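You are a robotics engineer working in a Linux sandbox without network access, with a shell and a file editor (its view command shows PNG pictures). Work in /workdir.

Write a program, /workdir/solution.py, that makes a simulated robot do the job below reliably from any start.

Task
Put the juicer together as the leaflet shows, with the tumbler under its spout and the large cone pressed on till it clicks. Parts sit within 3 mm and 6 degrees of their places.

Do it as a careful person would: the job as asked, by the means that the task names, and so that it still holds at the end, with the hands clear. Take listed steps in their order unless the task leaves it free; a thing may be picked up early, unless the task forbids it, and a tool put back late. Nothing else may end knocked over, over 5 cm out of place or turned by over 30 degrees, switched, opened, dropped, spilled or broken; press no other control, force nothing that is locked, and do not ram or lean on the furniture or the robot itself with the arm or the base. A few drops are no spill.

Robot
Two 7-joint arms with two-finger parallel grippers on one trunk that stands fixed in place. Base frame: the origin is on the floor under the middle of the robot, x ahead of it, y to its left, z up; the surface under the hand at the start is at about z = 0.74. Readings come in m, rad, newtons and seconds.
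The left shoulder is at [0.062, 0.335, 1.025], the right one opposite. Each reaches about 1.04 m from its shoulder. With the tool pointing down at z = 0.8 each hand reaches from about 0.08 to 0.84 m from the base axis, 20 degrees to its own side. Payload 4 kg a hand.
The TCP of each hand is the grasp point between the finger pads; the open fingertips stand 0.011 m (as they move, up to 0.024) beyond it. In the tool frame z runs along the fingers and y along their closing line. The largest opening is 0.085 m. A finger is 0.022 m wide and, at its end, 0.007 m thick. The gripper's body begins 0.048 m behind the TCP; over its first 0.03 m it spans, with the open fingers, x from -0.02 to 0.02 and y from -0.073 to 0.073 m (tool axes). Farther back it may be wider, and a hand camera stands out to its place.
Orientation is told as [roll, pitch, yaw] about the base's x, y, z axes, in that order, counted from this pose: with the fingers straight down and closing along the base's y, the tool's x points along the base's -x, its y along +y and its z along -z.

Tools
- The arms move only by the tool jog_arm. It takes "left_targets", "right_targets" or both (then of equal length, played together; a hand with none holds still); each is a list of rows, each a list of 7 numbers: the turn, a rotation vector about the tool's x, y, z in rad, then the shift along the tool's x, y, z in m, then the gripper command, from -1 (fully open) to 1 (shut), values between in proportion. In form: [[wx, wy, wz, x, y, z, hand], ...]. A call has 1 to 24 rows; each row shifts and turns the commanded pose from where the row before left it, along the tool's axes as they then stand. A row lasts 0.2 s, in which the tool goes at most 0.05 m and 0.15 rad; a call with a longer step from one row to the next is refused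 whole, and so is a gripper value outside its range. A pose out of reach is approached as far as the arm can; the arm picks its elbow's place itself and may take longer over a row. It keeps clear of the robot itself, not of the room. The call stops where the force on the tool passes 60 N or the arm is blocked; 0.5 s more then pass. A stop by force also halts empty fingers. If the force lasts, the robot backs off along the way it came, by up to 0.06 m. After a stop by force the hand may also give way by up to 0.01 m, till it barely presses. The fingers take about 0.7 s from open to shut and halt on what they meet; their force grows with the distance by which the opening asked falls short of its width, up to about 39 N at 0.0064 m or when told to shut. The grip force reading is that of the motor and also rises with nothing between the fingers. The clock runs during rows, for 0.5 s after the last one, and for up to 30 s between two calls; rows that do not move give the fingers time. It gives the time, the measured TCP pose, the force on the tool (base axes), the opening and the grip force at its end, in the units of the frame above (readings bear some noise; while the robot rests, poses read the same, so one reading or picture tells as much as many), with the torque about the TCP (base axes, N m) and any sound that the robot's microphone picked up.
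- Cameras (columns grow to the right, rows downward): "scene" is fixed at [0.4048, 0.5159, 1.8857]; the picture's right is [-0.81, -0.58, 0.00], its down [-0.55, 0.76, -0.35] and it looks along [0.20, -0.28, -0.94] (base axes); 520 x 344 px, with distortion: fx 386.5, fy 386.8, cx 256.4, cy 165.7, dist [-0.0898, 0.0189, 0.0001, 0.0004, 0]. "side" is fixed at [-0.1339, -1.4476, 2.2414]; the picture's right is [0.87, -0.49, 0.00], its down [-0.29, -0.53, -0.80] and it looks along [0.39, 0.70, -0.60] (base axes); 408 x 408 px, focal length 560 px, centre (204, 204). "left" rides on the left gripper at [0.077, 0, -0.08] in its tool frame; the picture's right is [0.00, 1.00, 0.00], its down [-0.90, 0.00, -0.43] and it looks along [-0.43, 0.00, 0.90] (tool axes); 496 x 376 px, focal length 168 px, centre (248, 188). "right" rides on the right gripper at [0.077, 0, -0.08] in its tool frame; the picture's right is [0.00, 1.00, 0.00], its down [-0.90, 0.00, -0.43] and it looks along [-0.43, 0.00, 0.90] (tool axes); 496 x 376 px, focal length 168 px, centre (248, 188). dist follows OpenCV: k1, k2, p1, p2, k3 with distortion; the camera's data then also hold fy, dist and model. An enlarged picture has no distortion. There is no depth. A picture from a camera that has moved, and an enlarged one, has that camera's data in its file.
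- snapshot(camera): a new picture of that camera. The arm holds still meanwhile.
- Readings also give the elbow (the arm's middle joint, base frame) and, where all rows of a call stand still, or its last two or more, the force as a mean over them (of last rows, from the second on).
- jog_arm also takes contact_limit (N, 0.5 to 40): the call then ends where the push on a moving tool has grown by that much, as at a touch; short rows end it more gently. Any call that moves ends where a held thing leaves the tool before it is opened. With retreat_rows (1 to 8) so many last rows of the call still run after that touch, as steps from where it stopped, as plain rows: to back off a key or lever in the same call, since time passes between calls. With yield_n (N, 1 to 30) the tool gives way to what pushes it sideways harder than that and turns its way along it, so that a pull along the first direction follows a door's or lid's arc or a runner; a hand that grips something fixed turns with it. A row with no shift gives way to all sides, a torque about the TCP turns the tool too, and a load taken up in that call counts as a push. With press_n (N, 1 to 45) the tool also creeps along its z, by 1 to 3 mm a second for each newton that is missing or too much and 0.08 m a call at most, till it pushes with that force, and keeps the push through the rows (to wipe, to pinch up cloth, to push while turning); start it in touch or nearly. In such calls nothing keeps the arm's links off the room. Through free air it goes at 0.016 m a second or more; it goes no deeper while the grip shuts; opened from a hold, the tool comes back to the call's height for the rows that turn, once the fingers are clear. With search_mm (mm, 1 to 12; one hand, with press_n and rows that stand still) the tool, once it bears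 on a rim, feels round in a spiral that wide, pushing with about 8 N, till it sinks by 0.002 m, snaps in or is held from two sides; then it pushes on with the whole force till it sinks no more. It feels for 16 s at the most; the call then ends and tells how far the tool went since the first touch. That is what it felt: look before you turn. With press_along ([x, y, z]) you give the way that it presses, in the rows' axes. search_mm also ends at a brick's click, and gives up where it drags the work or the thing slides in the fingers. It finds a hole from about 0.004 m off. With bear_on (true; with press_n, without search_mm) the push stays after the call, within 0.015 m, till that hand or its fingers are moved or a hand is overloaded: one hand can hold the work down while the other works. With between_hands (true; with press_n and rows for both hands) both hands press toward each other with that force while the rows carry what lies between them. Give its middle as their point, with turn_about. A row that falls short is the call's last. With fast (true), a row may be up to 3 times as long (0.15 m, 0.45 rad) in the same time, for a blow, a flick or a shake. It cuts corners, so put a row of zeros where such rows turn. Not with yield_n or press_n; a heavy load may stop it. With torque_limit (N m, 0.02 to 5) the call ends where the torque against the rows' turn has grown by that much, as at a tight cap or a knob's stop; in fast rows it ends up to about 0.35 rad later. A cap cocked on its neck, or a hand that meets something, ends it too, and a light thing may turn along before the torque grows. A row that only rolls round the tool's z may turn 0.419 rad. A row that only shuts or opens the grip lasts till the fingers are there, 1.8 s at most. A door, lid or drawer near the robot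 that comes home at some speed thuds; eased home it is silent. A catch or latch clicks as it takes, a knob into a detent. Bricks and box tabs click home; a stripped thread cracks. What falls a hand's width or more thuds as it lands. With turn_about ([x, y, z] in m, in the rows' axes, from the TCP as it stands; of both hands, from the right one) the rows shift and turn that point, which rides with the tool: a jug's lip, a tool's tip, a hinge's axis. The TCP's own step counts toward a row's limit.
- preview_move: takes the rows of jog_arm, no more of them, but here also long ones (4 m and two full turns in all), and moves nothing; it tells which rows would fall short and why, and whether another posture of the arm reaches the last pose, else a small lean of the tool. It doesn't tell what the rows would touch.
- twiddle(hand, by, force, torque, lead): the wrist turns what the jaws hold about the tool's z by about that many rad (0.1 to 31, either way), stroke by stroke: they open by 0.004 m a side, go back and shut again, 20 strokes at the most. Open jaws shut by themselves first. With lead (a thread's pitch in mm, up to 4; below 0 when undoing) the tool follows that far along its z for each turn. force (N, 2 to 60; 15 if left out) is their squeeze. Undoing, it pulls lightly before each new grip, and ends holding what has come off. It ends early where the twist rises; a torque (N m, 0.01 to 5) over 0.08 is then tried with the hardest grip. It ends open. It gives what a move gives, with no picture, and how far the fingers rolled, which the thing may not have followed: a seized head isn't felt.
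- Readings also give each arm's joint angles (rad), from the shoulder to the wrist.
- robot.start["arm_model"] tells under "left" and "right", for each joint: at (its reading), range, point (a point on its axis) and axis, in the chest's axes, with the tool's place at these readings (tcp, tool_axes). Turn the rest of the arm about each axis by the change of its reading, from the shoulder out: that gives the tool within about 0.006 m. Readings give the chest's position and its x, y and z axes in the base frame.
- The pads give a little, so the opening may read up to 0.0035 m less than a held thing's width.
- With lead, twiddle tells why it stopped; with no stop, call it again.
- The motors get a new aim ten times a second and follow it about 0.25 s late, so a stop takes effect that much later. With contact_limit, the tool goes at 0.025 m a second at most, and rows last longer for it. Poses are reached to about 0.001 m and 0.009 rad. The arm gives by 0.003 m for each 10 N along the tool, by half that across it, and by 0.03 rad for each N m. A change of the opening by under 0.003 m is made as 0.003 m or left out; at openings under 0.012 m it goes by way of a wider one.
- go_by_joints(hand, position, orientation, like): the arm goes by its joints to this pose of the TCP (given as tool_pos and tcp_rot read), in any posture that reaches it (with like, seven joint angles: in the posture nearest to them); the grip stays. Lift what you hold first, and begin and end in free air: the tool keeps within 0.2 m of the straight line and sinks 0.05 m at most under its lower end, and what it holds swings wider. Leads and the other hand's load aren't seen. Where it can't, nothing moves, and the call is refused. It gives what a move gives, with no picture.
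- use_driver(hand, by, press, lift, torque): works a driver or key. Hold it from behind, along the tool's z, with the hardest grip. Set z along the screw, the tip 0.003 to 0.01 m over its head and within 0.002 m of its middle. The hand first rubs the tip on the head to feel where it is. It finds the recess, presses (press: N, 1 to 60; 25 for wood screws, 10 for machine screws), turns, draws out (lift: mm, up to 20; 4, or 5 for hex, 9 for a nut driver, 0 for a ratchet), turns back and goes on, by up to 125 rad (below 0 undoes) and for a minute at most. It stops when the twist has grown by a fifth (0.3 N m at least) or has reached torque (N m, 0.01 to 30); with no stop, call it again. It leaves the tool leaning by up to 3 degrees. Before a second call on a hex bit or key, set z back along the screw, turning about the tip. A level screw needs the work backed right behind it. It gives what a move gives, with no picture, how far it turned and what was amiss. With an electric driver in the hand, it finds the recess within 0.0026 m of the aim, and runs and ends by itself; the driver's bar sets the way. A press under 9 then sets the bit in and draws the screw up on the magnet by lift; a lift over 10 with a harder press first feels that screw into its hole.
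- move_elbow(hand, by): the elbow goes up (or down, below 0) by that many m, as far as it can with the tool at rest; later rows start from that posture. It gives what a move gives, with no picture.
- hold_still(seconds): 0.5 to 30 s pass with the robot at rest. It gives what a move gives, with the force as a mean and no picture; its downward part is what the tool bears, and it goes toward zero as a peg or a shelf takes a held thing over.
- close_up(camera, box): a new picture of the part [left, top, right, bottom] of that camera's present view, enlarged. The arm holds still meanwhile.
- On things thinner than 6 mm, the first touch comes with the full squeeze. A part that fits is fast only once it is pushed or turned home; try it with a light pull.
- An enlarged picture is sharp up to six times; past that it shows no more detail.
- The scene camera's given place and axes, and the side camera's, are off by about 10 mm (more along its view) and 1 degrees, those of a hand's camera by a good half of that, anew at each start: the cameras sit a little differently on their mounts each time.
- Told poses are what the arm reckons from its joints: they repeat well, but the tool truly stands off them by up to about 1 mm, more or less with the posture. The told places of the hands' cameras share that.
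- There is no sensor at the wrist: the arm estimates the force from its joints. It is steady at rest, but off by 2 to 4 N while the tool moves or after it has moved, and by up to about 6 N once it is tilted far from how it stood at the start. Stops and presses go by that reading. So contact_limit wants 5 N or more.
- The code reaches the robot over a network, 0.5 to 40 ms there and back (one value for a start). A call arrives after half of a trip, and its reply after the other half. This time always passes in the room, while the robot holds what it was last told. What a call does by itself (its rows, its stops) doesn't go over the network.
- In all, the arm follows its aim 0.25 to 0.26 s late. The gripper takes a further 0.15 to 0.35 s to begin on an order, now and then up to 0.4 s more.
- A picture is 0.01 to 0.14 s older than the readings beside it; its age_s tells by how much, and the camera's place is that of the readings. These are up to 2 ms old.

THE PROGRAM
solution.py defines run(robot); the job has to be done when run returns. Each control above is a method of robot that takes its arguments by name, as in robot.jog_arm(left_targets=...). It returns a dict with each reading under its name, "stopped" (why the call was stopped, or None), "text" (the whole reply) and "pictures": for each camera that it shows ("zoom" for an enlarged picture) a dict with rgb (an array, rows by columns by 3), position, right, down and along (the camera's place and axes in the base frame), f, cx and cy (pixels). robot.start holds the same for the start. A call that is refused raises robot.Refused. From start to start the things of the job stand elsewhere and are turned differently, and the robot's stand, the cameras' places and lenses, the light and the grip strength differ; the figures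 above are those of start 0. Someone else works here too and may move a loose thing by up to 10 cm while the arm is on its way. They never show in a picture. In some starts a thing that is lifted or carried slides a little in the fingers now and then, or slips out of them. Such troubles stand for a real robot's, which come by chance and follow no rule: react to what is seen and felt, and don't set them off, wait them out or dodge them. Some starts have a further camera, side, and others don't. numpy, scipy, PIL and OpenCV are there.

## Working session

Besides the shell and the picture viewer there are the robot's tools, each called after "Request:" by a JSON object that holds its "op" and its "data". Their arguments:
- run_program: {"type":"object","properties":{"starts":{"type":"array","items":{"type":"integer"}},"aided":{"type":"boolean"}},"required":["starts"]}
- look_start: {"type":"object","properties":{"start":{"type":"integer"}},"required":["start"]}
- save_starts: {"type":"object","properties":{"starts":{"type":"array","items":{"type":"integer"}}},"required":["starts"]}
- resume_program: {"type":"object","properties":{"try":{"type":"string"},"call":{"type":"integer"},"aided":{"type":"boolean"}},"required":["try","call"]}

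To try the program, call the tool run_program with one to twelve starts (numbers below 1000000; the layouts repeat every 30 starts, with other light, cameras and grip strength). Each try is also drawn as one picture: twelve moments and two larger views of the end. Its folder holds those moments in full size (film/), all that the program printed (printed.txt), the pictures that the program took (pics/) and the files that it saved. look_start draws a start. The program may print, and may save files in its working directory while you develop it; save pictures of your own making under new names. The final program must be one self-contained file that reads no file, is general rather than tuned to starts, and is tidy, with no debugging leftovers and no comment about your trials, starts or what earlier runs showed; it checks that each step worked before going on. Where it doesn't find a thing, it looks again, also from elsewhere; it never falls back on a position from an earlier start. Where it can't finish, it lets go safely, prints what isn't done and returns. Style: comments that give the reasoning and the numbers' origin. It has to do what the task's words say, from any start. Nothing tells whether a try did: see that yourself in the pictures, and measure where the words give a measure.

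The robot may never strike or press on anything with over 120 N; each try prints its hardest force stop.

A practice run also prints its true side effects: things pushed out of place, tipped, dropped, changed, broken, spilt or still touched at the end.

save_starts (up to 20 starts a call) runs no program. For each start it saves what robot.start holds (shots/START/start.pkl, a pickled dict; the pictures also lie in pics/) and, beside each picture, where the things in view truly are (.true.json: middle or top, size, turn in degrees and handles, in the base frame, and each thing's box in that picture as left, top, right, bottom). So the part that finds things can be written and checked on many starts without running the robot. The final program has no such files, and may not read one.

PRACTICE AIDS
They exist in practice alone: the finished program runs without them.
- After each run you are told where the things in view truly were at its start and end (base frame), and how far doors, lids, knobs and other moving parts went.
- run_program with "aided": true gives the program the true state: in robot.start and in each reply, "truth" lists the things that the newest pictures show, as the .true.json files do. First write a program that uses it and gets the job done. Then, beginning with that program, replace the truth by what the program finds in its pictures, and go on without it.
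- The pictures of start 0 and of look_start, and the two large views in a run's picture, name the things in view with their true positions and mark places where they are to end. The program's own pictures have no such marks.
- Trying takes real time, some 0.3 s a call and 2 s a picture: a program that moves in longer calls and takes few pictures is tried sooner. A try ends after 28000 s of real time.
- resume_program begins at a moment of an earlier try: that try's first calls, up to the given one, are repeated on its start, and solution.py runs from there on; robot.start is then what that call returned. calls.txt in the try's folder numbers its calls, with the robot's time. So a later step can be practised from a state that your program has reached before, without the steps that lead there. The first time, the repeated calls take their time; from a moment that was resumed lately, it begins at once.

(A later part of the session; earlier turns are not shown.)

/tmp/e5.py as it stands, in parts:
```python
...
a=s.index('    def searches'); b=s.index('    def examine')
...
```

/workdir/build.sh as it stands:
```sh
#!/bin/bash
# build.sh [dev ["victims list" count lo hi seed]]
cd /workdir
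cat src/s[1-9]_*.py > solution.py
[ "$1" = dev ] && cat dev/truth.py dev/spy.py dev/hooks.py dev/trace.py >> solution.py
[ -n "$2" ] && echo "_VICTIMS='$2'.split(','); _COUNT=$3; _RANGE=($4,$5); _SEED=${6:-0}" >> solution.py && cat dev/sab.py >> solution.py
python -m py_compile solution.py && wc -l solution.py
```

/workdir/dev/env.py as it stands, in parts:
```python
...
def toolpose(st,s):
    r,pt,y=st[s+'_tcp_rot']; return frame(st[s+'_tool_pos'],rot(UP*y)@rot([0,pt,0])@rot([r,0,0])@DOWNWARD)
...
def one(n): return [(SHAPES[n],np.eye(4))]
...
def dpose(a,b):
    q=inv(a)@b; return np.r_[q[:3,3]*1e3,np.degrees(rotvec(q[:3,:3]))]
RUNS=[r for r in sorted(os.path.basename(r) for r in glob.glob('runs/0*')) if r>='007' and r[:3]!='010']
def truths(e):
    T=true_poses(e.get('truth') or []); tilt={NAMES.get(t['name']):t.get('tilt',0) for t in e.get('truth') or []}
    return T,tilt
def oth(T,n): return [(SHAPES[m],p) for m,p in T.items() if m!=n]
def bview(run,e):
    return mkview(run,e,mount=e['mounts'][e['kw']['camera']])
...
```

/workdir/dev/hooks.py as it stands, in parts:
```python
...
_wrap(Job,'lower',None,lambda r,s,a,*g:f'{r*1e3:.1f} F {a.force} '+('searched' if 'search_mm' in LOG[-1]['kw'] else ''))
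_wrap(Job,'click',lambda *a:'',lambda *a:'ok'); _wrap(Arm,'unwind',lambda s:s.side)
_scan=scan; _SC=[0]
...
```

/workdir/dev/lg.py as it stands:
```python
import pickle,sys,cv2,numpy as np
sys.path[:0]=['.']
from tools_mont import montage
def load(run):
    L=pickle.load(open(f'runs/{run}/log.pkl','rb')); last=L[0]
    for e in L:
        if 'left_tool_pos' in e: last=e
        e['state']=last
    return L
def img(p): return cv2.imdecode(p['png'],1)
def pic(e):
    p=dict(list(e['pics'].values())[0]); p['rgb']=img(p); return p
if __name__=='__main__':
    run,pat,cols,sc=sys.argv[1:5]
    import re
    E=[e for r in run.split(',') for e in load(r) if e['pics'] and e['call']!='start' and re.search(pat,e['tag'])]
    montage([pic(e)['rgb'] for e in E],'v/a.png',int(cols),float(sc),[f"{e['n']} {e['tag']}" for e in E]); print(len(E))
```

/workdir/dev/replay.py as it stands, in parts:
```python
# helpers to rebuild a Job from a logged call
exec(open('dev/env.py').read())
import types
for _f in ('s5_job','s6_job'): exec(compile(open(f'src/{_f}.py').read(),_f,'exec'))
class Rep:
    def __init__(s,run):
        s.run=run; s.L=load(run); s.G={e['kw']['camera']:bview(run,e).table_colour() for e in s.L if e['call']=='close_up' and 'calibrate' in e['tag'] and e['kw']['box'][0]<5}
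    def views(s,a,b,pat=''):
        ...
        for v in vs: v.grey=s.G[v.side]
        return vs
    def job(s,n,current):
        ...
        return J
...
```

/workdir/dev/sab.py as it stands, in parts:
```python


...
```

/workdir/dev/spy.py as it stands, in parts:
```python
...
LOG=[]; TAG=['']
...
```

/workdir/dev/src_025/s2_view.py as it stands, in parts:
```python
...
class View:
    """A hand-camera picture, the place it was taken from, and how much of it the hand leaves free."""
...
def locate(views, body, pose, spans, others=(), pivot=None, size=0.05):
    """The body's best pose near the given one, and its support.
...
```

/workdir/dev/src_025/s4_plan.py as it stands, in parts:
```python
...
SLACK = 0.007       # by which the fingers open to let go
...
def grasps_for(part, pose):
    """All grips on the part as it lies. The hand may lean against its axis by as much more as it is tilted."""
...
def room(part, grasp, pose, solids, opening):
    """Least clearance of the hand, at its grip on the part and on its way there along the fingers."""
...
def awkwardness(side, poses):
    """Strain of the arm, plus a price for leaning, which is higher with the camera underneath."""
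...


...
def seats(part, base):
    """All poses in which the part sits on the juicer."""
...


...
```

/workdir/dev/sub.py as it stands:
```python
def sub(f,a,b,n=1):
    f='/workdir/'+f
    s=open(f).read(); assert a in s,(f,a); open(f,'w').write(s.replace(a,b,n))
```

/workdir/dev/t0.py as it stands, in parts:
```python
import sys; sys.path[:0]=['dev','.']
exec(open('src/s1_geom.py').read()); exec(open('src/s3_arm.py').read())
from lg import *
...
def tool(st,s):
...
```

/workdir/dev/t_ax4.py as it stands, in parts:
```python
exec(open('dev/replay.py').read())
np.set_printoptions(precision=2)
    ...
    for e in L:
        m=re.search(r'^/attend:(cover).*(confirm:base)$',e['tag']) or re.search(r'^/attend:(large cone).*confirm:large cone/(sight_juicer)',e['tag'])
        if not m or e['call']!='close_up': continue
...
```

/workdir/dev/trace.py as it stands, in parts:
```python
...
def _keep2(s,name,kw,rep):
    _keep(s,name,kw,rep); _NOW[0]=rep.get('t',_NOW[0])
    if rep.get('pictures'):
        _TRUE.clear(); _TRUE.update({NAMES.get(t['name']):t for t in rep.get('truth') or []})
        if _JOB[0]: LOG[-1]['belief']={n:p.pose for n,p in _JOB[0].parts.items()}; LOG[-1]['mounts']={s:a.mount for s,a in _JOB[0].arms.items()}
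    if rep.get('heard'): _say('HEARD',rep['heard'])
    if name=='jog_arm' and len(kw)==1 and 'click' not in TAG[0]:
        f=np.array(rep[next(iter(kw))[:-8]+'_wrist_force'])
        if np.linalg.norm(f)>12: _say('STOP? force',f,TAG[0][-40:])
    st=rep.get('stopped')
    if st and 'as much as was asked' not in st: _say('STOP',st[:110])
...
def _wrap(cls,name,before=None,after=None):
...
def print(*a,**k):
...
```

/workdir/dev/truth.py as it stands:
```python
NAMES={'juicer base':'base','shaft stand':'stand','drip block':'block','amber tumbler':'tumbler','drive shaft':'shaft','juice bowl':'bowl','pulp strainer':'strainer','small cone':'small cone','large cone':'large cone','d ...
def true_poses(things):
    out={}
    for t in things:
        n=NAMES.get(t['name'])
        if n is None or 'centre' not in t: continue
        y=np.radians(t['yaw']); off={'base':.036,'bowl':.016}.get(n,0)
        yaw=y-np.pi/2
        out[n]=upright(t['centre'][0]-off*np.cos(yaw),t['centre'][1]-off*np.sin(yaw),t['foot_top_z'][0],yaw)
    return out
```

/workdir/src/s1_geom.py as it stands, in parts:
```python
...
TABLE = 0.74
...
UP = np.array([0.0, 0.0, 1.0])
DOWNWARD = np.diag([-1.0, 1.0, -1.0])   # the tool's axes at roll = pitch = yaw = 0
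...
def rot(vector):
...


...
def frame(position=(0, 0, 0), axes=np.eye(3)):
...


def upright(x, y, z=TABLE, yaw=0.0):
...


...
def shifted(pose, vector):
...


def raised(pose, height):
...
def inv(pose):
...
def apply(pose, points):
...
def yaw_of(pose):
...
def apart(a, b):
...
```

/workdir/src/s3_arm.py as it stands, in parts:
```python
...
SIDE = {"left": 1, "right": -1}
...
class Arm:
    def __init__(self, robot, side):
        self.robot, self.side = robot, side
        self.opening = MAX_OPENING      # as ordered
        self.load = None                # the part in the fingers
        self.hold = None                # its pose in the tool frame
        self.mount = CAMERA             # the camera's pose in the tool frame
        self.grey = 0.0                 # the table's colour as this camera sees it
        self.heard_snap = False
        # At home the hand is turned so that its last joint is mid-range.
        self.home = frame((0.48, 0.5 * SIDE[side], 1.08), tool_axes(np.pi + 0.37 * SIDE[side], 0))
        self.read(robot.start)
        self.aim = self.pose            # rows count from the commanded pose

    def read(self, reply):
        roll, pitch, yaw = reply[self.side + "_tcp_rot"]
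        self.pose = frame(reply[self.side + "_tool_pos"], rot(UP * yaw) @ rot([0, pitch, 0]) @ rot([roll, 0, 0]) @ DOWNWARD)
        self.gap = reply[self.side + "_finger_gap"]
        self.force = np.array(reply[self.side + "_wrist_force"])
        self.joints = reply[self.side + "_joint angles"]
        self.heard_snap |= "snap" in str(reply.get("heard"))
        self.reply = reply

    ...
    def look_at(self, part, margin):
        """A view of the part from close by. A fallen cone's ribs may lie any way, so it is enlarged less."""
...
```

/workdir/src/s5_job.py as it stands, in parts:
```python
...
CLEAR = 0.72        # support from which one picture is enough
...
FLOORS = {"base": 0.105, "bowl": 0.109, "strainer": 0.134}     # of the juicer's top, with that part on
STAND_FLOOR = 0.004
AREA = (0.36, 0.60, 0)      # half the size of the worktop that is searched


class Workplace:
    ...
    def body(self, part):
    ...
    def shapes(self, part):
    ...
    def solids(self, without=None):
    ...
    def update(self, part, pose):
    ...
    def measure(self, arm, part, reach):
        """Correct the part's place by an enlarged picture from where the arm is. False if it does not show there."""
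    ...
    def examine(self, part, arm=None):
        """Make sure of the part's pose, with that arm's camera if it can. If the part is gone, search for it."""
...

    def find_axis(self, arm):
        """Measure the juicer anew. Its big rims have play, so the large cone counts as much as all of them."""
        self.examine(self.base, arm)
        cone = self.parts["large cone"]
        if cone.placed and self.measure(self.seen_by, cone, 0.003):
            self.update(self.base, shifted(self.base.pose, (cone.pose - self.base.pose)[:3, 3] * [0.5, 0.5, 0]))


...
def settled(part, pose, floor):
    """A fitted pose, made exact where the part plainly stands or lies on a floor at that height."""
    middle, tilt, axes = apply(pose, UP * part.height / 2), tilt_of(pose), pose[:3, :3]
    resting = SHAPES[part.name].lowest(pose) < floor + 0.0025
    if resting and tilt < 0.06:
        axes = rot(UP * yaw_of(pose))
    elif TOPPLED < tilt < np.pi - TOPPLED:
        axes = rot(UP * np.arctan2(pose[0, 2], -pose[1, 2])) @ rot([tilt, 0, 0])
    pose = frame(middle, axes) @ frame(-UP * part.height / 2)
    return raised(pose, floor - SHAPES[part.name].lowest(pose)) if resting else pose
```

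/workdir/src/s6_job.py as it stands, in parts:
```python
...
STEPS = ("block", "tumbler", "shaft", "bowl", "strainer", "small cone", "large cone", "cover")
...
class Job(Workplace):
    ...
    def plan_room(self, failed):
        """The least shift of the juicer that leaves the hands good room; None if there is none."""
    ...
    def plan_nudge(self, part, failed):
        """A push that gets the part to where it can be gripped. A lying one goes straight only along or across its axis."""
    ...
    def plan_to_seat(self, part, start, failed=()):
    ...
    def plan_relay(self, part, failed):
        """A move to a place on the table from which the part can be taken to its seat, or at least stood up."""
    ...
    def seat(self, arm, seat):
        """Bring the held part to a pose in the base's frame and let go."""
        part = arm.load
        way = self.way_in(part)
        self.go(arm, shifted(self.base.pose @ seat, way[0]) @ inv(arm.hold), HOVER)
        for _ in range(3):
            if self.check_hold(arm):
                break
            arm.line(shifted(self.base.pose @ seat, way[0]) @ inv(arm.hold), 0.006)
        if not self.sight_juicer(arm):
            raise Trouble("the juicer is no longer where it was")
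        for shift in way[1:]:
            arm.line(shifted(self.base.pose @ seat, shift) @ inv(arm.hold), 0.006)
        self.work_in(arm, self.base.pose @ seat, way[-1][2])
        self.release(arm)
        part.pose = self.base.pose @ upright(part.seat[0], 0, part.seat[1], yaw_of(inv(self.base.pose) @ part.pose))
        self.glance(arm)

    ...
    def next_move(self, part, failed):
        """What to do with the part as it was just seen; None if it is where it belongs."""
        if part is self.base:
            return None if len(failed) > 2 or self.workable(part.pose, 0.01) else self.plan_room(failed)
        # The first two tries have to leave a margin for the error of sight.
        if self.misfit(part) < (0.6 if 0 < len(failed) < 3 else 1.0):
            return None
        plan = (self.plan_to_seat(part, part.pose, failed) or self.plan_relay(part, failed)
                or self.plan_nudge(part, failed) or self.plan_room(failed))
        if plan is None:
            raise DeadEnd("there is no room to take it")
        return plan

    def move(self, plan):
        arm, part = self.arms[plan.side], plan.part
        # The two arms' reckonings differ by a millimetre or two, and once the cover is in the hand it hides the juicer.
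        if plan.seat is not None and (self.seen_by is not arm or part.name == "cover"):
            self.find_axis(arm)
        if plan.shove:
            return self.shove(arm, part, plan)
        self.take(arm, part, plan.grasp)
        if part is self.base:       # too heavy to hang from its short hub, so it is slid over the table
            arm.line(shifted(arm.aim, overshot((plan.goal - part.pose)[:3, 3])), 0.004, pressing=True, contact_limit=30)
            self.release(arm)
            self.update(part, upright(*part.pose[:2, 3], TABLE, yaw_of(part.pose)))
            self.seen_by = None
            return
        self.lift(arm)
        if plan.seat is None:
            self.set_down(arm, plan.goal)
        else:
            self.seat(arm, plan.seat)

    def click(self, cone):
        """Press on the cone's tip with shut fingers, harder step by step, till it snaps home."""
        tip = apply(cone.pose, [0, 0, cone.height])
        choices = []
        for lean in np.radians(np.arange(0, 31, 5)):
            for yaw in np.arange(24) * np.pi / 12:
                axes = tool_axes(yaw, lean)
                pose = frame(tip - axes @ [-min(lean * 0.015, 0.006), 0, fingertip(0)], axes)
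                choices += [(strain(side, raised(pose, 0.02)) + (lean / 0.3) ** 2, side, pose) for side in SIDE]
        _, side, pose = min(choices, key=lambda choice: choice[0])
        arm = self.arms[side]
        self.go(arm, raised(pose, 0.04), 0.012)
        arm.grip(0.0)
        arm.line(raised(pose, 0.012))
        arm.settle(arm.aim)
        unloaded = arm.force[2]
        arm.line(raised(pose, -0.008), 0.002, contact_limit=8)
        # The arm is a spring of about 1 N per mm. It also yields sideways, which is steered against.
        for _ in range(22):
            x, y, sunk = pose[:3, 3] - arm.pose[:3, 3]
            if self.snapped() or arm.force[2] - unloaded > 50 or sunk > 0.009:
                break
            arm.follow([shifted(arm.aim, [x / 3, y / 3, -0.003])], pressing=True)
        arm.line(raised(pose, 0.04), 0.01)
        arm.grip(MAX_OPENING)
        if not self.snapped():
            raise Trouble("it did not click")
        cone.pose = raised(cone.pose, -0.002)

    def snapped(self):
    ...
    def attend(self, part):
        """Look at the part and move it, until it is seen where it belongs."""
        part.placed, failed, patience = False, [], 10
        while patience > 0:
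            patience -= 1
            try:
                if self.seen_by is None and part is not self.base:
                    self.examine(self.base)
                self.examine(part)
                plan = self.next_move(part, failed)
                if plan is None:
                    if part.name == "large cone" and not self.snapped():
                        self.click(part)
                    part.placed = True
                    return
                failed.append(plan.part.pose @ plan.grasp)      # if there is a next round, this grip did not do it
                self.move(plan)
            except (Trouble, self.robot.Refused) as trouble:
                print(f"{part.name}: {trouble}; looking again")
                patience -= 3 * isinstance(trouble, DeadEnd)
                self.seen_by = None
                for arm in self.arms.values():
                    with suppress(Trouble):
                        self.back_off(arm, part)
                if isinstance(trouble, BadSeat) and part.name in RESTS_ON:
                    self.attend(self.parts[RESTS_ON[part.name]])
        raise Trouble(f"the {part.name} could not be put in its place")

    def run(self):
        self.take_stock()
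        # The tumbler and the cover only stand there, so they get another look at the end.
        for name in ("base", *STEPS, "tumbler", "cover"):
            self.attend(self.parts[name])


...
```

```bash
cd /workdir && cat > dev/t_z2.py <<'E'
exec(open('dev/env.py').read())
np.set_printoptions(precision=1)
run=sys.argv[1]; s=sys.argv[2]; L=load(run)
for e in L:
    m=re.search(r'(measure|confirm):([a-z ]+)$',e['tag'])
    if m and e['call']=='close_up' and e['kw']['camera']==s and m[2] not in('shaft',):
        n=m[2]; T,tl=truths(e)
        if n not in T or tl[n] or e['n']>460: continue
        p=e['belief'][n].copy(); p[2,3]=T[n][2,3]; v=bview(run,e)
        P,sh=locate([v],one(n),p,[.004,.004,.006,0,0,.02],oth(T,n))
        d=(P-T[n])[:3,3]*1e3; tool=toolpose(e['state'],s)
        print(e['n'],m[1][0],n[:5],'%.2f'%sh,d,'cam',d@v.camera[:3,:3],'at',(apply(inv(v.camera),P[:3,3])*100).round().astype(int),'yaw %.0f'%np.degrees(yaw_of(tool[:3,:3]@DOWNWARD)),np.array(e['state'][s+'_joint angles']))
E
python dev/t_z2.py 026_start125 left
```

```text
36 c base 0.84 [ 1.4 -1.6  2.9] cam [ 1.2 -1.8 -3.0] at [-2 -4 30] yaw 165 [ 0.3  0.6 -0.2  1.5  0.3  0.6 -0.4]
38 c block 0.31 [ 1.4 -0.3 -3.9] cam [-1.3 -0.3  4.0] at [ 0  0 19] yaw 90 [-0.7  0.8 -0.9  2.0  0.4  0.6  1.2]
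41 m block 0.84 [ 2.4 -1.6  1.6] cam [-2.8  0.2 -1.8] at [ 0  0 16] yaw 75 [ 0.1  0.7 -0.5  1.9  0.7  0.8  0.8]
48 m block 0.78 [ 2.1 -1.7  1.4] cam [-2.5 -0.1 -1.8] at [ 0  2 12] yaw 75 [ 0.1  0.8 -0.5  1.9  0.8  0.7  0.7]
93 c base 0.85 [ 1.4 -2.4  2.5] cam [ 1.9 -1.9 -2.6] at [-2 -4 30] yaw 165 [ 0.4  0.6 -0.1  1.5  0.2  0.6 -0.3]
95 c block 0.89 [1.8 0.4 0.8] cam [-1.7  0.8 -0.8] at [ 0  0 19] yaw 75 [-0.6  0.9 -0.9  1.8  0.3  0.8  1.5]
133 c base 0.84 [ 2.2 -2.5  2.5] cam [ 1.8 -2.8 -2.5] at [-2 -4 30] yaw 165 [ 0.2  0.6 -0.4  1.5  0.5  0.7 -0.5]
136 m tumbl 0.88 [ 1.2 -1.0  1.8] cam [ 1.0 -0.3 -2.1] at [ 0 -2 21] yaw 180 [ 0.5  0.6 -0.4  1.7  0.3  0.9 -1.0]
143 m tumbl 0.83 [ 0.6 -1.4  1.5] cam [ 1.4  0.1 -1.6] at [ 0  1 15] yaw 180 [ 0.5  0.7 -0.3  1.8  0.3  0.7 -1.0]
163 c tumbl 0.91 [ 0.6 -2.2  2.2] cam [ 2.3  0.1 -2.2] at [ 0  0 21] yaw -165 [ 0.7  0.6  0.0  1.6  0.6  0.7 -1.3]
165 c tumbl 0.88 [ 0.8 -1.0  2.3] cam [-2.0  0.1 -1.7] at [ 1 -1 23] yaw 54 [-0.4  0.8 -1.1  1.7  0.8  0.7  1.3]
168 m tumbl 0.82 [ 1.8 -1.2  2.5] cam [-1.9  2.1 -1.8] at [ 0 -2 21] yaw 26 [ 0.1  1.0 -1.0  1.0  0.8  1.4  1.8]
175 m tumbl 0.84 [ 1.1 -1.5  1.9] cam [-1.9  1.1 -1.6] at [ 0  1 15] yaw 26 [ 0.0  1.1 -1.0  1.1  0.9  1.3  1.8]
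194 c tumbl 0.90 [ 0.8 -2.3  2.9] cam [ 2.4 -0.1 -2.9] at [ 0  0 21] yaw -165 [ 0.5  0.6 -0.2  1.6  0.7  0.7 -1.4]
196 c tumbl 0.86 [ 1.2 -1.4  3.3] cam [-3.0  0.1 -2.3] at [ 1 -1 23] yaw 54 [-0.4  0.9 -1.2  1.7  0.9  0.7  1.2]
200 m tumbl 0.89 [ 1.9 -0.9  1.8] cam [ 1.9  0.0 -2.0] at [ 0 -2 21] yaw -139 [ 0.3  0.9 -0.4  1.1  0.3  1.3 -1.3]
207 m tumbl 0.87 [ 1.8 -1.5  1.9] cam [ 2.3  0.5 -1.9] at [ 0  1 16] yaw -139 [ 0.3  0.9 -0.3  1.2  0.3  1.1 -1.3]
226 c tumbl 0.89 [ 0.4 -2.3  3.2] cam [ 2.3  0.2 -3.2] at [ 0  0 20] yaw -165 [ 0.5  0.6 -0.2  1.6  0.7  0.7 -1.5]
228 c tumbl 0.88 [ 0.7 -1.6  2.5] cam [-2.4 -0.4 -1.8] at [ 1 -1 23] yaw 54 [-0.4  0.9 -1.2  1.7  0.9  0.7  1.2]
230 c stand 0.84 [ 0.2 -2.4  2.3] cam [-0.2 -2.4 -2.3] at [ 0  0 15] yaw 90 [ 0.1  1.1 -0.9  1.5  0.7  0.7  0.4]
232 c stand 0.85 [ 1.8 -2.3  2.5] cam [-2.3  2.8 -1.3] at [ 0  0 15] yaw -0 [ 0.5  1.2 -1.0  0.9  1.0  1.4  1.9]
267 c bowl 0.82 [ 2.3 -0.8  1.4] cam [-2.4 -0.8 -1.4] at [-1  0 21] yaw 90 [-0.7  1.1 -1.2  1.4  0.6  1.1  1.3]
274 m bowl 0.85 [2.6 0.6 1.6] cam [-2.3 -0.9 -1.8] at [ 0 -1 20] yaw 130 [-0.6  0.9 -0.9  1.6  0.6  0.8  0.4]
281 m bowl 0.79 [ 2.6 -0.6  1.7] cam [-1.6 -1.7 -2.1] at [ 0  3 13] yaw 130 [-0.5  1.0 -0.8  1.6  0.7  0.7  0.3]
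302 c bowl 0.82 [ 0.6 -1.6  3.3] cam [ 1.3 -1.0 -3.3] at [-1 -2 21] yaw 165 [ 0.0  0.7 -0.6  1.4  0.7  0.8 -0.6]
304 c bowl 0.79 [ 1.1 -0.7  2.7] cam [-2.3  0.5 -1.8] at [ 0  1 22] yaw 54 [-0.4  1.0 -1.3  1.3  0.8  1.0  1.4]
307 m bowl 0.79 [ 0.9 -1.4  2.4] cam [ 1.1 -0.9 -2.6] at [ 0 -1 20] yaw 161 [ 0.0  0.9 -0.7  1.0  0.6  1.2 -0.3]
312 m bowl 0.70 [ 0.9 -0.9  2.6] cam [ 0.6 -0.6 -2.8] at [ 0  3 13] yaw 161 [ 0.1  1.0 -0.7  1.1  0.7  1.0 -0.4]
373 c bowl 0.77 [ 0.8 -0.9  2.7] cam [ 0.6 -1.0 -2.8] at [ 0 -2 21] yaw 165 [ 0.1  0.6 -0.5  1.4  0.6  0.8 -0.5]
375 c bowl 0.69 [ 1.5 -0.5  2.9] cam [-2.6  1.0 -1.9] at [ 0  0 22] yaw 54 [-0.4  1.0 -1.2  1.3  0.8  1.0  1.5]
378 m bowl 0.77 [ 2.2 -1.0  3.1] cam [ 1.8 -1.2 -3.3] at [ 0 -1 20] yaw -156 [ 0.4  0.8 -0.3  1.0  0.6  1.2 -1.1]
385 m bowl 0.72 [ 0.9 -1.3  2.4] cam [ 1.6 -0.0 -2.4] at [ 0  3 13] yaw -156 [ 0.3  0.9 -0.3  1.0  0.6  1.1 -1.2]
450 c bowl 0.77 [ 1.7 -1.8  2.6] cam [ 1.3 -2.1 -2.6] at [-1 -2 21] yaw 165 [ 0.1  0.6 -0.4  1.4  0.5  0.7 -0.5]
452 c bowl 0.70 [ 1.7 -1.7  2.3] cam [-3.1 -0.1 -1.2] at [ 0  0 22] yaw 54 [-0.3  0.9 -1.2  1.3  0.7  1.0  1.5]
454 c strai 0.87 [ 0.3 -1.4  2.7] cam [ 1.1 -0.9 -2.7] at [ 0  0 19] yaw 150 [ 0.5  1.1 -0.4  1.0  0.6  0.8 -0.4]
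456 c strai 0.82 [ 1.1 -1.2  3.6] cam [-2.9  0.4 -2.6] at [ 1 -1 22] yaw 54 [ 0.2  1.1 -0.9  1.0  0.8  0.9  1.3]
```

```bash
cd /workdir && cat > dev/t_z3.py <<'E'
exec(open('dev/replay.py').read())
np.set_printoptions(precision=2)
N={**pickle.load(open('/tmp/z_a.pkl','rb')),**pickle.load(open('/tmp/z_b.pkl','rb'))}; D={}
for run in [r for r in RUNS if re.search(sys.argv[1],r)]:
    L=load(run); seen=set()
    for e in L:
        m=re.search(r'^/attend:([a-z ]+)/examine:([a-z ]+)/confirm:([a-z ]+)$',e['tag'].replace('examine:shaft/examine','examine'))
        if not m or e['call']!='close_up' or m[3] in seen or m[3]=='shaft': continue
        n=m[3]; s=e['kw']['camera']; seen.add(n); T,tl=truths(e)
        if n not in T or tl[n] or not len(N[run,s][1]): continue
        p=next(x for x in L[e['n']+1:] if 'belief' in x and 'confirm:'+n not in x['tag'])['belief'][n]
        if apart(p,T[n])>.005: continue
        P,sh=locate([bview(run,e)],one(n),p,[.003,.003,.005,0,0,.02*(n in('base','bowl'))],oth(T,n))
        D.setdefault(n,[]).append([(P[2,3]-TABLE)*1e3,np.median(N[run,s][1][:,2]),sh])
for n,v in D.items():
    v=np.array(v); print(n,len(v),v.mean(0),v.std(0),'diff %.2f'%np.std(v[:,0]-v[:,1]),np.sort(v[:,0])[[0,1,-2,-1]])
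E
python dev/t_z3.py '^02[56]'
```

```text
base 24 [0.32 0.12 0.82] [0.78 0.55 0.03] diff 0.36 [-0.83 -0.45  1.59  2.93]
block 24 [-0.09  0.14  0.85] [0.44 0.55 0.04] diff 0.34 [-0.60 -0.59  0.72  1.22]
tumbler 24 [0.15 0.00 0.92] [0.46 0.44 0.01] diff 0.30 [-0.65 -0.53  1.12  1.17]
stand 24 [-0.09  0.14  0.88] [0.66 0.48 0.03] diff 0.42 [-1.19 -1.00  0.76  2.27]
bowl 24 [0.04 0.10 0.83] [0.49 0.47 0.02] diff 0.30 [-0.57 -0.56  0.91  1.38]
strainer 23 [0.22 0.09 0.87] [0.53 0.42 0.04] diff 0.30 [-0.53 -0.46  1.59  1.60]
small cone 23 [0.18 0.05 0.82] [0.49 0.41 0.03] diff 0.35 [-0.57 -0.44  0.85  1.69]
large cone 23 [-0.18  0.05  0.84] [0.29 0.40 0.03] diff 0.40 [-0.74 -0.56  0.33  0.35]
cover 23 [-1.06 -0.07  0.84] [3.32 0.40 0.04] diff 3.28 [-4.71 -4.43  3.82  4.03]
```

```bash
cd /workdir && cat > /tmp/t.py <<'E'
exec(open('dev/replay.py').read())
np.set_printoptions(precision=1)
R=Rep('026_start125'); J=R.job(464,'strainer'); p=J.parts['strainer']
for n in ('shaft','bowl','tumbler'): print(n,dpose(J.base.pose,J.parts[n].pose))
t=time.time(); print(J.plan_to_seat(p,p.pose),time.time()-t)
G=seats(p,J.base)[0]; S=J.solids(p); gs=grasps_for(p,p.pose)
r=np.array([room(p,g,G,S,p.width+SLACK) for g in gs]); a=np.array([awkwardness(s,G@gs) for s in SIDE])
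print(len(gs),r.max()*1e3,[r[np.isfinite(x)].max()*1e3 for x in a])
J.parts['bowl'].pose=J.base.pose@upright(0,0,.105); S=J.solids(p)
r=np.array([room(p,g,G,S,p.width+SLACK) for g in gs]);print(r.max()*1e3,[r[np.isfinite(x)].max()*1e3 for x in a])
t=time.time(); print(J.plan_to_seat(p,p.pose).cost,time.time()-t)
E
python /tmp/t.py
```

```text
shaft [   1.4    0.5  105.0    0.0    0.0 -119.5]
bowl [  1.2   3.2 107.5  -0.0   0.1  -1.4]
tumbler [109.3  -0.2  33.2   0.4  -0.4 179.6]
None 1.2337672710418701
1296 1.3015330862654606 [np.float64(1.3015330862654606), np.float64(1.3015330862654606)]
3.9495199310030094 [np.float64(3.9495199310030094), np.float64(3.9495199310030094)]
2.220799274062947 0.37374019622802734
```

```bash
cd /workdir && for r in runs/026_*; do echo -n "${r#*start}: "; awk '/attend ========/{n=$5 $6} /misfit/&&$4<9{printf "%s %s|",substr(n,1,5),$4}' $r/trace.txt; echo; done; sed -n '/======== tumbler/,/======== shaft/p' runs/026_start108/trace.txt | cut -c1-150 | sed 's/  */ /g' | grep -v "examine" | head -60
```

```text
105: block 0.14|tumbl 0.04|shaft 0.05|bowl 0.12|strai 0.12|small 0.02|large 0.07|cover 0.41|tumbl 0.35|cover 0.41|
106: block 0.26|tumbl 0.09|shaft 0.06|bowl 0.11|strai 0.07|small 0.02|large 0.17|cover 0.20|tumbl 0.10|cover 0.58|
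107: block 0.25|tumbl 0.21|shaft 0.03|bowl 0.12|strai 0.05|small 0.03|large 0.14|cover 0.48|tumbl 0.18|cover 0.49|
108: block 0.26|tumbl 0.27|shaft 0.11|bowl 1.30|bowl 0.12|strai 0.10|small 0.04|large 0.08|cover 0.73|cover 0.43|tumbl 1.33|tumbl 0.25|cover 0.45|
109: block 0.58|tumbl 0.52|shaft 0.02|bowl 0.19|strai 0.18|small 0.12|large 0.36|cover 0.31|tumbl 0.79|cover 0.11|
120: block 0.15|tumbl 0.38|shaft 0.07|bowl 0.15|strai 0.04|small 0.11|large 0.14|cover 0.17|tumbl 0.26|cover 0.18|
121: block 0.19|tumbl 0.11|shaft 0.06|bowl 0.12|strai 0.15|small 0.12|large 0.08|cover 0.38|tumbl 0.13|cover 0.14|
122: block 0.13|tumbl 0.10|shaft 0.03|bowl 0.17|strai 0.07|small 0.15|large 0.09|cover 0.30|tumbl 0.16|cover 0.26|
123: block 0.23|tumbl 0.37|shaft 0.06|bowl 0.43|strai 0.13|small 0.19|large 0.09|cover 0.22|tumbl 0.15|cover 0.27|
124: block 0.06|tumbl 0.32|shaft 0.08|bowl 0.06|strai 0.14|small 0.08|large 0.06|cover 0.09|tumbl 0.09|cover 0.29|
125: block 0.02|tumbl 0.72|tumbl 0.70|tumbl 0.71|shaft 0.21|bowl 0.75|bowl 0.68|bowl 0.55|
126: block 0.32|tumbl 0.11|shaft 0.05|bowl 0.17|strai 0.03|small 0.06|large 0.01|cover 0.46|tumbl 0.27|cover 0.44|
 70 143.0 attend ======== tumbler
 72 146.3 fit confirm1 tumbler 0.88 tilt 0.0/0 err [ 0.4 -0.4 0.0] moved [-0.3 -2.4 0.0]
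 72 146.3 misfit 64.63 
 72 146.3 take right lean 10/10
 75 149.6 fit measure1 tumbler 0.85 tilt 0.0/0 err [-0.1 -0.2 0.0] moved [-0.5 0.3 0.0]
 82 154.6 fit measure1 tumbler 0.72 tilt 0.0/0 err [ 0.3 -0.2 0.0] moved [ 0.3 -0.0 0.0]
 83 156.6 take gap 52.4
 85 157.5 fit check_hold1 tumbler 0.74 tilt 0.7/0 err [ 0.2 0.2 -0.5] moved [-1.1 -0.4 0.2]
 85 157.5 seat 
 87 161.3 fit check_hold1 tumbler 0.73 tilt 0.3/0 err [-0.5 0.0 0.1] moved [0.0 0.0 0.0]
 88 161.3 fit sight_juicer1 base 0.72 tilt 0.0/0 err [ 0.1 0.0 -0.0] yaw -0.1 moved [-0.2 0.2 0.0]
 89 163.6 work_in TRUE rel [129.0 -0.6 45.0] yaw -12 tilt 0
 93 168.1 lower 0.1 F [-0.2 -2.9 -0.2] 
 93 168.1 work_in [0.9 0.5 0.1]
 100 174.5 fit sight_juicer1 base 0.84 tilt 0.0/0 err [-0.1 0.2 -0.0] yaw -0.1 moved [-0.1 0.2 0.0]
 101 174.5 fit confirm1 tumbler 0.87 tilt 0.0/0 err [ 0.3 -0.6 0.0] moved [ 0.3 -0.4 0.0]
 101 174.5 misfit 0.27 TRUE rel [110.0 -0.3 30.0] yaw -11 tilt 0
 101 174.5 attend ======== shaft
 444 664.1 attend ======== tumbler
 447 669.1 fit confirm1 tumbler 0.71 tilt 0.0/0 err [-0.5 0.0 -0.0] moved [4.9 0.5 0.0]
 452 680.5 fit confirm2 tumbler 0.73 tilt 0.0/0 err [-0.5 0.1 -0.0] moved [4.9 0.5 0.0]
 452 680.5 misfit 1.33 TRUE rel [104.0 -1.2 30.0] yaw -13 tilt 0
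 455 689.4 fit confirm1 base 0.59 tilt 0.0/0 err [-0.9 -0.2 -0.0] yaw 0.9 moved [-1.1 -0.0 0.0]
 458 698.2 fit confirm2 base 0.68 tilt 0.0/0 err [-0.7 -0.1 -0.0] yaw 1.0 moved [-0.9 0.1 0.0]
 459 698.2 fit measure1 large cone 0.00 tilt 0.0/0 err [0.7 1.3 0.0] moved [0.0 0.0 0.0]
 459 698.2 take right lean -15/-15
 464 711.7 fit measure1 tumbler 0.80 tilt 0.0/0 err [ 0.7 -0.1 -0.0] moved [ 1.2 -0.1 0.0]
 471 716.8 fit measure1 tumbler 0.79 tilt 0.0/0 err [ 0.4 -0.1 -0.0] moved [-0.3 -0.0 0.0]
 472 718.6 take gap 53.2
 476 722.1 fit check_hold1 tumbler 0.86 tilt 0.1/0 err [ 0.8 -0.3 -0.2] moved [-0.2 -0.0 0.0]
 476 722.1 seat 
 478 725.5 fit check_hold1 tumbler 0.85 tilt 0.4/0 err [-0.1 -0.2 -0.2] moved [-0.0 0.0 0.0]
 481 728.5 work_in TRUE rel [152.1 2.0 44.0] yaw 4 tilt 0
 486 732.9 lower -0.3 F [-0.6 0.1 1.2] 
 486 732.9 work_in [ 0.4 0.8 -0.3]
 495 743.9 fit confirm1 tumbler 0.71 tilt 0.0/0 err [ 0.5 -0.3 0.0] moved [-0.8 -0.6 0.0]
 497 749.6 fit confirm2 tumbler 0.72 tilt 0.0/0 err [ 0.5 -0.3 0.0] moved [-0.8 -0.6 0.0]
 501 762.1 fit confirm3 tumbler 0.70 tilt 0.0/0 err [ 0.5 -0.2 0.0] moved [-0.8 -0.5 0.0]
 501 762.1 misfit 0.25 TRUE rel [112.0 1.7 30.0] yaw 4 tilt 0
 501 762.1 attend ======== cover
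 505 772.7 fit confirm1 cover 0.63 tilt 0.0/0 err [ 0.6 -0.0 -0.0] moved [ 2.5 -1.4 0.0]
 507 776.5 fit confirm2 cover 0.74 tilt 0.0/0 err [ 0.7 -0.9 -0.0] moved [ 2.7 -2.3 0.0]
 507 776.5 misfit 0.45 TRUE rel [ -0.0 -0.4 156.0] yaw -108 tilt 0
 509 782.2 END OK 2.6 real 1558 cpu 130
```

```bash
cd /workdir && cat > dev/moves.py <<'E'
exec(open('dev/env.py').read())
for run in [r for r in RUNS if re.search(sys.argv[1],r)]:
    L=load(run); last={}
    for e in L:
        if not e['pics']: continue
        T,tl=truths(e)
        for n,p in T.items():
            if n in last and apart(p,last[n][0])>.0025:
                busy=any(re.search(f'(take|seat|set_down|shove|check_hold):{n}',x['tag']) for x in L[last[n][1]:e['n']+1])
                if not busy and not (n!='base' and 'base' in T and p[2,3]>.75 and apart(T['base'],last['base'][0])>.002): print(run,n,last[n][1],e['n'],(p-last[n][0])[:3,3]*1e3,L[last[n][1]]['tag'][-45:],'>',e['tag'][-45:])
        for n,p in T.items(): last[n]=p,e['n']
E
python dev/moves.py '^02[256]'; sed -n '/======== bowl/,/======== strainer/p' runs/026_start108/trace.txt | cut -c1-150 | sed 's/  */ /g' | grep -v "examine" | head -60
```

```text
022_start63 bowl 143 145 [-8.0  1.0  0.0] /attend:shaft/examine:shaft/confirm:shaft > /attend:bowl/examine:bowl/confirm:bowl
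022_start79 tumbler 37 41 [-48.0  55.0   0.0] /attend:block/examine:block/confirm:block > /attend:block/take:block/measure:block
025_start101 base 35 37 [-51.4 -66.3   0.0] /attend:base/examine:base/confirm:base > /attend:block/examine:block/confirm:block
025_start101 strainer 35 37 [ 0.0 -6.0  0.0] /attend:base/examine:base/confirm:base > /attend:block/examine:block/confirm:block
025_start94 strainer 375 378 [ 0.0 -3.0  0.0] /attend:cover/check_hold:cover > /attend:cover/seat:cover/check_hold:cover
026_start108 tumbler 396 405 [7.0 1.0 0.0] /attend:cover/seat:cover/sight_juicer:cover > /attend:cover/seat:cover/glance
026_start120 bowl 173 176 [ 52.2 -13.8   0.0] /attend:bowl/examine:bowl/look_round > /attend:bowl/examine:bowl/confirm:bowl
026_start120 bowl 176 178 [ 36.8 -11.2   0.0] /attend:bowl/examine:bowl/confirm:bowl > /attend:bowl/examine:bowl/confirm:bowl
026_start121 base 34 36 [-38.0 -83.6   0.0] /attend:base/examine:base/confirm:base > /attend:block/examine:block/confirm:block
 145 250.1 attend ======== bowl
 147 254.2 fit confirm1 bowl 0.83 tilt 0.0/0 err [0.3 0.5 0.0] yaw 0.3 moved [-0.1 1.0 0.0]
 147 254.2 misfit 31.68 
 147 254.2 take left lean 15/15
 150 258.4 fit measure1 bowl 0.84 tilt 0.0/0 err [-0.3 0.9 0.0] yaw 0.3 moved [-0.6 0.4 0.0]
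 157 263.4 fit measure1 bowl 0.75 tilt 0.0/0 err [0.1 0.4 0.0] yaw 0.3 moved [ 0.4 -0.5 0.0]
 158 265.4 take gap 31.9
 160 266.3 fit check_hold1 bowl 0.77 tilt 0.0/0 err [-0.2 0.1 0.0] yaw 0.3 moved [-0.1 0.1 0.0]
 160 266.3 seat 
 163 274.0 fit check_hold1 bowl 0.67 tilt 0.1/1 err [-0.7 -1.3 1.0] yaw 5.9 moved [-0.9 0.6 0.0]
 164 274.0 work_in TRUE rel [ 2.1 0.3 183.0] yaw -7 tilt 1
 168 283.0 lower 6.0 F [ 1.2 -0.9 0.4] 
 169 283.0 fit check_hold1 bowl 0.76 tilt 5.7/5 err [-0.3 -2.3 -0.3] yaw 7.8 moved [-1.0 0.7 -0.5]
 175 289.5 lower 4.6 F [ 1.8 -0.3 0.9] 
 176 289.5 fit check_hold1 bowl 0.75 tilt 5.5/5 err [-0.2 -1.8 -0.9] yaw 7.3 moved [-1.2 0.6 0.2]
 182 295.9 lower 8.0 F [ 1.2 -0.8 0.3] 
 183 295.9 fit check_hold1 bowl 0.72 tilt 0.1/2 err [-0.5 -2.0 -1.0] yaw 7.7 moved [-0.1 -0.1 0.0]
 189 302.2 lower 4.8 F [0.5 0.1 1.3] 
 190 302.2 fit check_hold1 bowl 0.69 tilt 0.2/5 err [-1.1 -1.6 -2.2] yaw 7.6 moved [ 0.0 -0.1 0.0]
 190 302.2 work_in [ 0.4 -0.7 4.8]
 197 309.2 fit sight_juicer1 base 0.69 tilt 0.0/0 err [-0.6 0.3 -0.0] yaw -0.7 moved [0.0 0.1 0.0]
 198 309.2 fit confirm1 bowl 0.57 tilt 0.0/5 err [ 0.1 2.4 -7.0] yaw 1.1 moved [2.8 2.4 0.0]
 200 314.4 fit confirm2 bowl 0.80 tilt 5.8/5 err [-0.2 0.6 -0.1] yaw 0.1 moved [0.0 1.1 5.4]
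 200 314.4 misfit 1.30 TRUE rel [ -2.0 0.5 103.0] yaw -4 tilt 5
 200 314.4 take left lean 20/14
 203 322.6 fit measure1 bowl 0.81 tilt 5.8/5 err [-0.2 0.4 -0.1] yaw 0.1 moved [ 0.0 -0.2 0.0]
 210 327.8 fit measure1 bowl 0.71 tilt 5.8/5 err [-0.6 -0.1 -0.1] yaw 0.1 moved [-0.4 -0.5 0.0]
 211 329.8 take gap 31.9
 213 333.1 fit check_hold1 bowl 0.71 tilt 5.7/5 err [-0.9 0.1 0.6] yaw 0.1 moved [0.1 0.0 0.0]
 213 333.1 seat 
 215 334.8 fit check_hold1 bowl 0.69 tilt 0.2/0 err [-0.9 0.3 0.0] yaw 0.3 moved [ 0.0 -0.0 0.0]
 216 334.8 work_in TRUE rel [ 0.0 0.6 185.0] yaw -1 tilt 0
 219 343.4 lower 0.1 F [0.6 0.7 0.7] 
 219 343.4 work_in [0.5 0.4 0.1]
 226 349.7 fit sight_juicer1 base 0.66 tilt 0.0/0 err [-0.9 0.4 -0.0] yaw -0.6 moved [-0.3 0.2 0.0]
 227 349.7 fit confirm1 bowl 0.83 tilt 0.0/0 err [-0.3 1.0 0.0] yaw -0.3 moved [0.3 0.7 0.0]
 227 349.7 misfit 0.12 TRUE rel [ 0.0 0.3 105.0] yaw 0 tilt 0
 227 349.7 attend ======== strainer
```

```bash
cd /workdir && cp -r src dev/src_026 && cat > /tmp/e.py <<'E'
exec(open('dev/sub.py').read())
A,W,J='src/s3_arm.py','src/s5_job.py','src/s6_job.py'
sub(A,'''        self.heard_snap = False
''','''        self.sag = 0.0                  # how much lower the tool is than the arm reckons
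        self.heard_snap = False
''')
sub(A,'''        self.pose = frame(reply[self.side + "_tool_pos"], rot(UP * yaw) @ rot([0, pitch, 0]) @ rot([roll, 0, 0]) @ DOWNWARD)
''','''        self.pose = frame(reply[self.side + "_tool_pos"] - UP * self.sag,
                          rot(UP * yaw) @ rot([0, pitch, 0]) @ rot([roll, 0, 0]) @ DOWNWARD)
''')
sub(W,'''    def find_axis(self, arm):
        """Measure the juicer anew. Its big rims have play, so the large cone counts as much as all of them."""
        self.examine(self.base, arm)
        cone = self.parts["large cone"]
        if cone.placed and self.measure(self.seen_by, cone, 0.003):
            self.update(self.base, shifted(self.base.pose, (cone.pose - self.base.pose)[:3, 3] * [0.5, 0.5, 0]))
''','''    def find_sag(self, arm):
        """An arm may misjudge its height by millimetres. The base stands on the table, and so shows by how much."""
        self.examine(self.base, arm)
        if self.seen_by is arm:
            pose, share = locate([arm.look_at(self.base, 0.012)], self.body(self.base), self.base.pose,
                                 [0.003, 0.003, 0.005, 0, 0, 0.02], self.shapes(self.base))
            if share > CLEAR:
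                arm.sag = pose[2, 3] - TABLE
                arm.pose, arm.aim, self.base.pose = (raised(each, -arm.sag) for each in (arm.pose, arm.aim, pose))

    def seated(self, part):
        """The part's pose if it is exactly on its seat, turned as it is now."""
        return self.base.pose @ upright(part.seat[0], 0, part.seat[1], yaw_of(inv(self.base.pose) @ part.pose))

    def join(self, part):
        """Count the part as one with the juicer. If it is on the axis, its place weighs as much as the juicer's."""
        if not part.seat[0]:
            self.update(self.base, shifted(self.base.pose, (part.pose - self.base.pose)[:3, 3] * [0.5, 0.5, 0]))
        part.pose, part.placed = raised(self.seated(part), -CLICK * (part.name == "large cone")), True

    def find_axis(self, arm):
        """Measure the juicer with the arm that is to work on it: the two arms' reckonings differ by a millimetre or two."""
        self.examine(self.base, arm)
        cone = self.parts["large cone"]     # it has no play, unlike the big rims
        if cone.placed and self.measure(self.seen_by, cone, 0.003):
            self.join(cone)
''')
sub(W,'''STAND_FLOOR = 0.004
''','''STAND_FLOOR = 0.004
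CLICK = 0.002       # by which the large cone sinks as it snaps on
''')
sub(W,'floor + 0.0025','floor + 0.004')
sub(J,'''        part.pose = self.base.pose @ upright(part.seat[0], 0, part.seat[1], yaw_of(inv(self.base.pose) @ part.pose))
''','''        part.pose = self.seated(part)
''')
sub(J,'''        # The two arms' reckonings differ by a millimetre or two, and once the cover is in the hand it hides the juicer.
        if plan.seat is not None and (self.seen_by is not arm or part.name == "cover"):
            self.find_axis(arm)
''','''        if plan.seat is not None:
            self.find_axis(arm)     # now, since the part will hide the juicer once it is in the hand
''')
sub(J,'''        cone.pose = raised(cone.pose, -0.002)
''','')
sub(J,'''                    part.placed = True
                    return
''','''                    self.join(part)
                    return bool(failed)
''')
sub(J,'''until it is seen where it belongs."""''','''until it is seen where it belongs. Tells whether it had to be moved."""''')
sub(J,'''        plan = (self.plan_to_seat(part, part.pose, failed) or self.plan_relay(part, failed)
                or self.plan_nudge(part, failed) or self.plan_room(failed))
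''','''        plan = self.plan_to_seat(part, part.pose, failed)
        if not plan and self.plan_to_seat(part, seats(part, self.base)[0]):     # then it is down to where the part lies
            plan = self.plan_relay(part, failed) or self.plan_nudge(part, failed)
        plan = plan or self.plan_room(failed)
''')
sub(J,'''        # The tumbler and the cover only stand there, so they get another look at the end.
        for name in ("base", *STEPS, "tumbler", "cover"):
            self.attend(self.parts[name])
''','''        for arm in reversed(self.arms.values()):
            self.find_sag(arm)
        for name in ("base", *STEPS):
            self.attend(self.parts[name])
        # The tumbler and the cover only stand there, and setting one right may shift the other.
        for name in ("tumbler", "cover") * 2:
            if not self.attend(self.parts[name]):
                break
''')
sub('dev/hooks.py',"_wrap(Job,'click'","_wrap(Workplace,'find_sag',None,lambda r,s,a:f'{a.side} {a.sag*1e3:.1f}'); _wrap(Job,'click'")
E
python /tmp/e.py && ./build.sh dev; grep -n "toolpose\|'state'" dev/env.py dev/spy.py | head; cat dev/spy.py
```

```text
1784 solution.py
dev/env.py:6:def toolpose(st,s):
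dev/env.py:11:    v=View(p,toolpose(e['state'],s),MOUNTS.get((run,s),CAMERA) if mount is None else mount,e['state'][s+'_finger_gap'] if mask else None)
import pickle, traceback
LOG=[]; TAG=['']
class Spy:
    def __init__(s,r): s.r=r; s.start=r.start; s.Refused=r.Refused; s.n=0; s.keep('start',{},r.start)
    def keep(s,name,kw,rep):
        e={k:v for k,v in rep.items() if k not in('pictures','arm_model')}
        e['pics']={c:{**{k:v for k,v in p.items() if k!='rgb'},'png':cv2.imencode('.png',p['rgb'])[1]} for c,p in (rep.get('pictures') or {}).items()}
        e.update(call=name,kw=kw,tag=TAG[0],n=s.n); LOG.append(e); s.n+=1
    def __getattr__(s,name):
        f=getattr(s.r,name)
        def g(**kw):
            rep=f(**kw); s.keep(name,kw,rep); return rep
        return g
def dump(): pickle.dump(LOG,open('log.pkl','wb'))
```

```bash
cd /workdir && python - <<'E'
exec(open('dev/sub.py').read())
sub('dev/trace.py',"LOG[-1]['mounts']=","LOG[-1]['sags']={s:a.sag for s,a in _JOB[0].arms.items()}; LOG[-1]['mounts']=")
sub('dev/env.py',"v=View(p,toolpose(e['state'],s),","v=View(p,raised(toolpose(e['state'],s),-e.get('sags',{}).get(s,0)),")
E
cat > /tmp/t.py <<'E'
exec(open('dev/replay.py').read())
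for run in [r for r in RUNS if re.search('^02[256]',r)]:
    R=Rep(run); out=[]
    for n in (*STEPS,'end'):
        e=next((e for e in R.L if re.search(f'/attend:{n}/take',e['tag'])),None) if n!='end' else next(e for e in R.L[::-1] if 'belief' in e)
        if not e: break
        J=R.job(e['n'],n if n!='end' else 'cover'); p=J.parts[n if n!='end' else 'tumbler']
        if n=='end': J.parts['cover'].placed=True; p.placed=False
        pl=J.plan_to_seat(p,seats(p,J.base)[0]); out.append(pl and round(float(pl.cost),1))
    print(run,out,flush=True)
E
python /tmp/t.py; ./build.sh dev
```

```text
022_start60 [2.6, 0.0, 0.0, 0.1, 1.7, 0.0, 0.2, 0.0, 0.8]
022_start61 [0.6, 0.0, 0.3, 0.5, 1.9, 0.6, 0.9, 0.6, 0.4]
022_start63 [0.6, 0.0, 0.1, 0.3, 1.7, 0.2, 0.6, 0.3, 0.4]
022_start66 [0.7, 0.0, 0.7, 0.8, 2.2, 1.0, 1.2, 0.8, 0.4]
022_start67 [0.5, 0.0, 0.1, 0.3, 1.8, 0.2, 0.5, 0.3, 0.4]
022_start71 [0.6, 0.0, 0.1, 0.3, 1.9, 0.2, 0.5, 0.4, 0.4]
022_start73 [0.6, 0.0, 0.1, 0.3, 1.7, 0.2, 0.6, 0.3, 0.4]
022_start74 [0.7, 0.0, 0.2, 0.3]
022_start75 [0.5, 0.0, 0.1, 0.3, 1.7, 0.2, 0.4, 0.3, 0.4]
022_start77 [0.2, 0.0, 0.1, 0.3, 1.8, 0.2, 0.4, 0.3, 0.1]
022_start78 [0.7, 0.0, 0.5, 0.6, 1.9, 0.7, 0.9, 0.7, 0.5]
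022_start79 [0.7, 0.0, 0.8, 0.9, 2.2, 1.1, 1.2, 1.0, 0.4]
025_start100 [0.4, 0.0, 0.1, 0.3, 1.7, 0.2, 0.5, 0.3, 0.3]
025_start101 [0.2, 0.0, 0.1, 0.3, 1.7, 0.2, 0.6, 0.3, 0.2]
025_start102 [0.2, 0.0, 0.0, 0.1, 1.7, 0.0, 0.3, 0.0, 0.2]
025_start103 [0.6, 0.0, 0.1, 0.3, 1.8, 0.2, 0.5, 0.3, 0.4]
025_start104 [0.7, 0.0, 0.2, 0.3, 1.9, 0.3, 0.6, 0.4, 0.6]
025_start92 [0.4, 0.0, 0.3, 0.5, 1.9, 0.5, 0.7, 0.5, 0.3]
025_start94 [0.5, 0.0, 0.3, 0.4, 1.9, 0.4, 0.6, 0.5, 0.3]
025_start95 [0.4, 0.0, 0.4, 0.5, 1.9, 0.6, 1.0, 0.6, 0.3]
025_start96 [0.7, 0.0, 0.7, 0.8, 2.2, 1.1, 1.2, 0.8, 0.4]
025_start97 [0.6, 0.0, 0.1, 0.3, 1.8, 0.2, 0.5, 0.3, 0.3]
025_start98 [0.7, 0.0, 0.3, 0.5, 1.8, 0.4, 0.7, 0.5, 0.6]
025_start99 [0.3, 0.0, 0.0, 0.2, 1.7, 0.0, 0.3, 0.1, 0.2]
026_start105 [0.5, 0.0, 0.1, 0.3, 1.7, 0.2, 0.4, 0.3, 0.4]
026_start106 [0.6, 0.0, 0.3, 0.3, 1.8, 0.3, 0.6, 0.4, 0.4]
026_start107 [0.2, 0.0, 0.1, 0.3, 1.8, 0.2, 0.5, 0.3, 0.2]
026_start108 [0.7, 0.0, 0.5, 0.6, 2.0, 0.7, 0.9, 0.7, 0.5]
026_start109 [0.7, 0.0, 0.8, 0.9, 2.2, 1.2, 1.3, 1.0, 0.4]
026_start120 [2.5, 0.0, 0.0, 0.1, 1.7, 0.0, 0.2, 0.0, 0.7]
026_start121 [0.7, 0.0, 0.0, 0.2, 1.7, 0.0, 0.3, 0.2, 0.6]
026_start122 [0.4, 0.0, 0.3, 0.5, 1.9, 0.5, 0.7, 0.5, 0.3]
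026_start123 [0.6, 0.0, 0.1, 0.3, 1.8, 0.2, 0.5, 0.3, 0.2]
026_start124 [0.5, 0.0, 0.3, 0.4, 1.8, 0.4, 0.7, 0.5, 0.3]
026_start125 [0.5, 0.0, 0.4, 0.5]
026_start126 [0.7, 0.0, 0.7, 0.8, 2.2, 1.0, 1.1, 0.8, 0.3]
1784 solution.py
```

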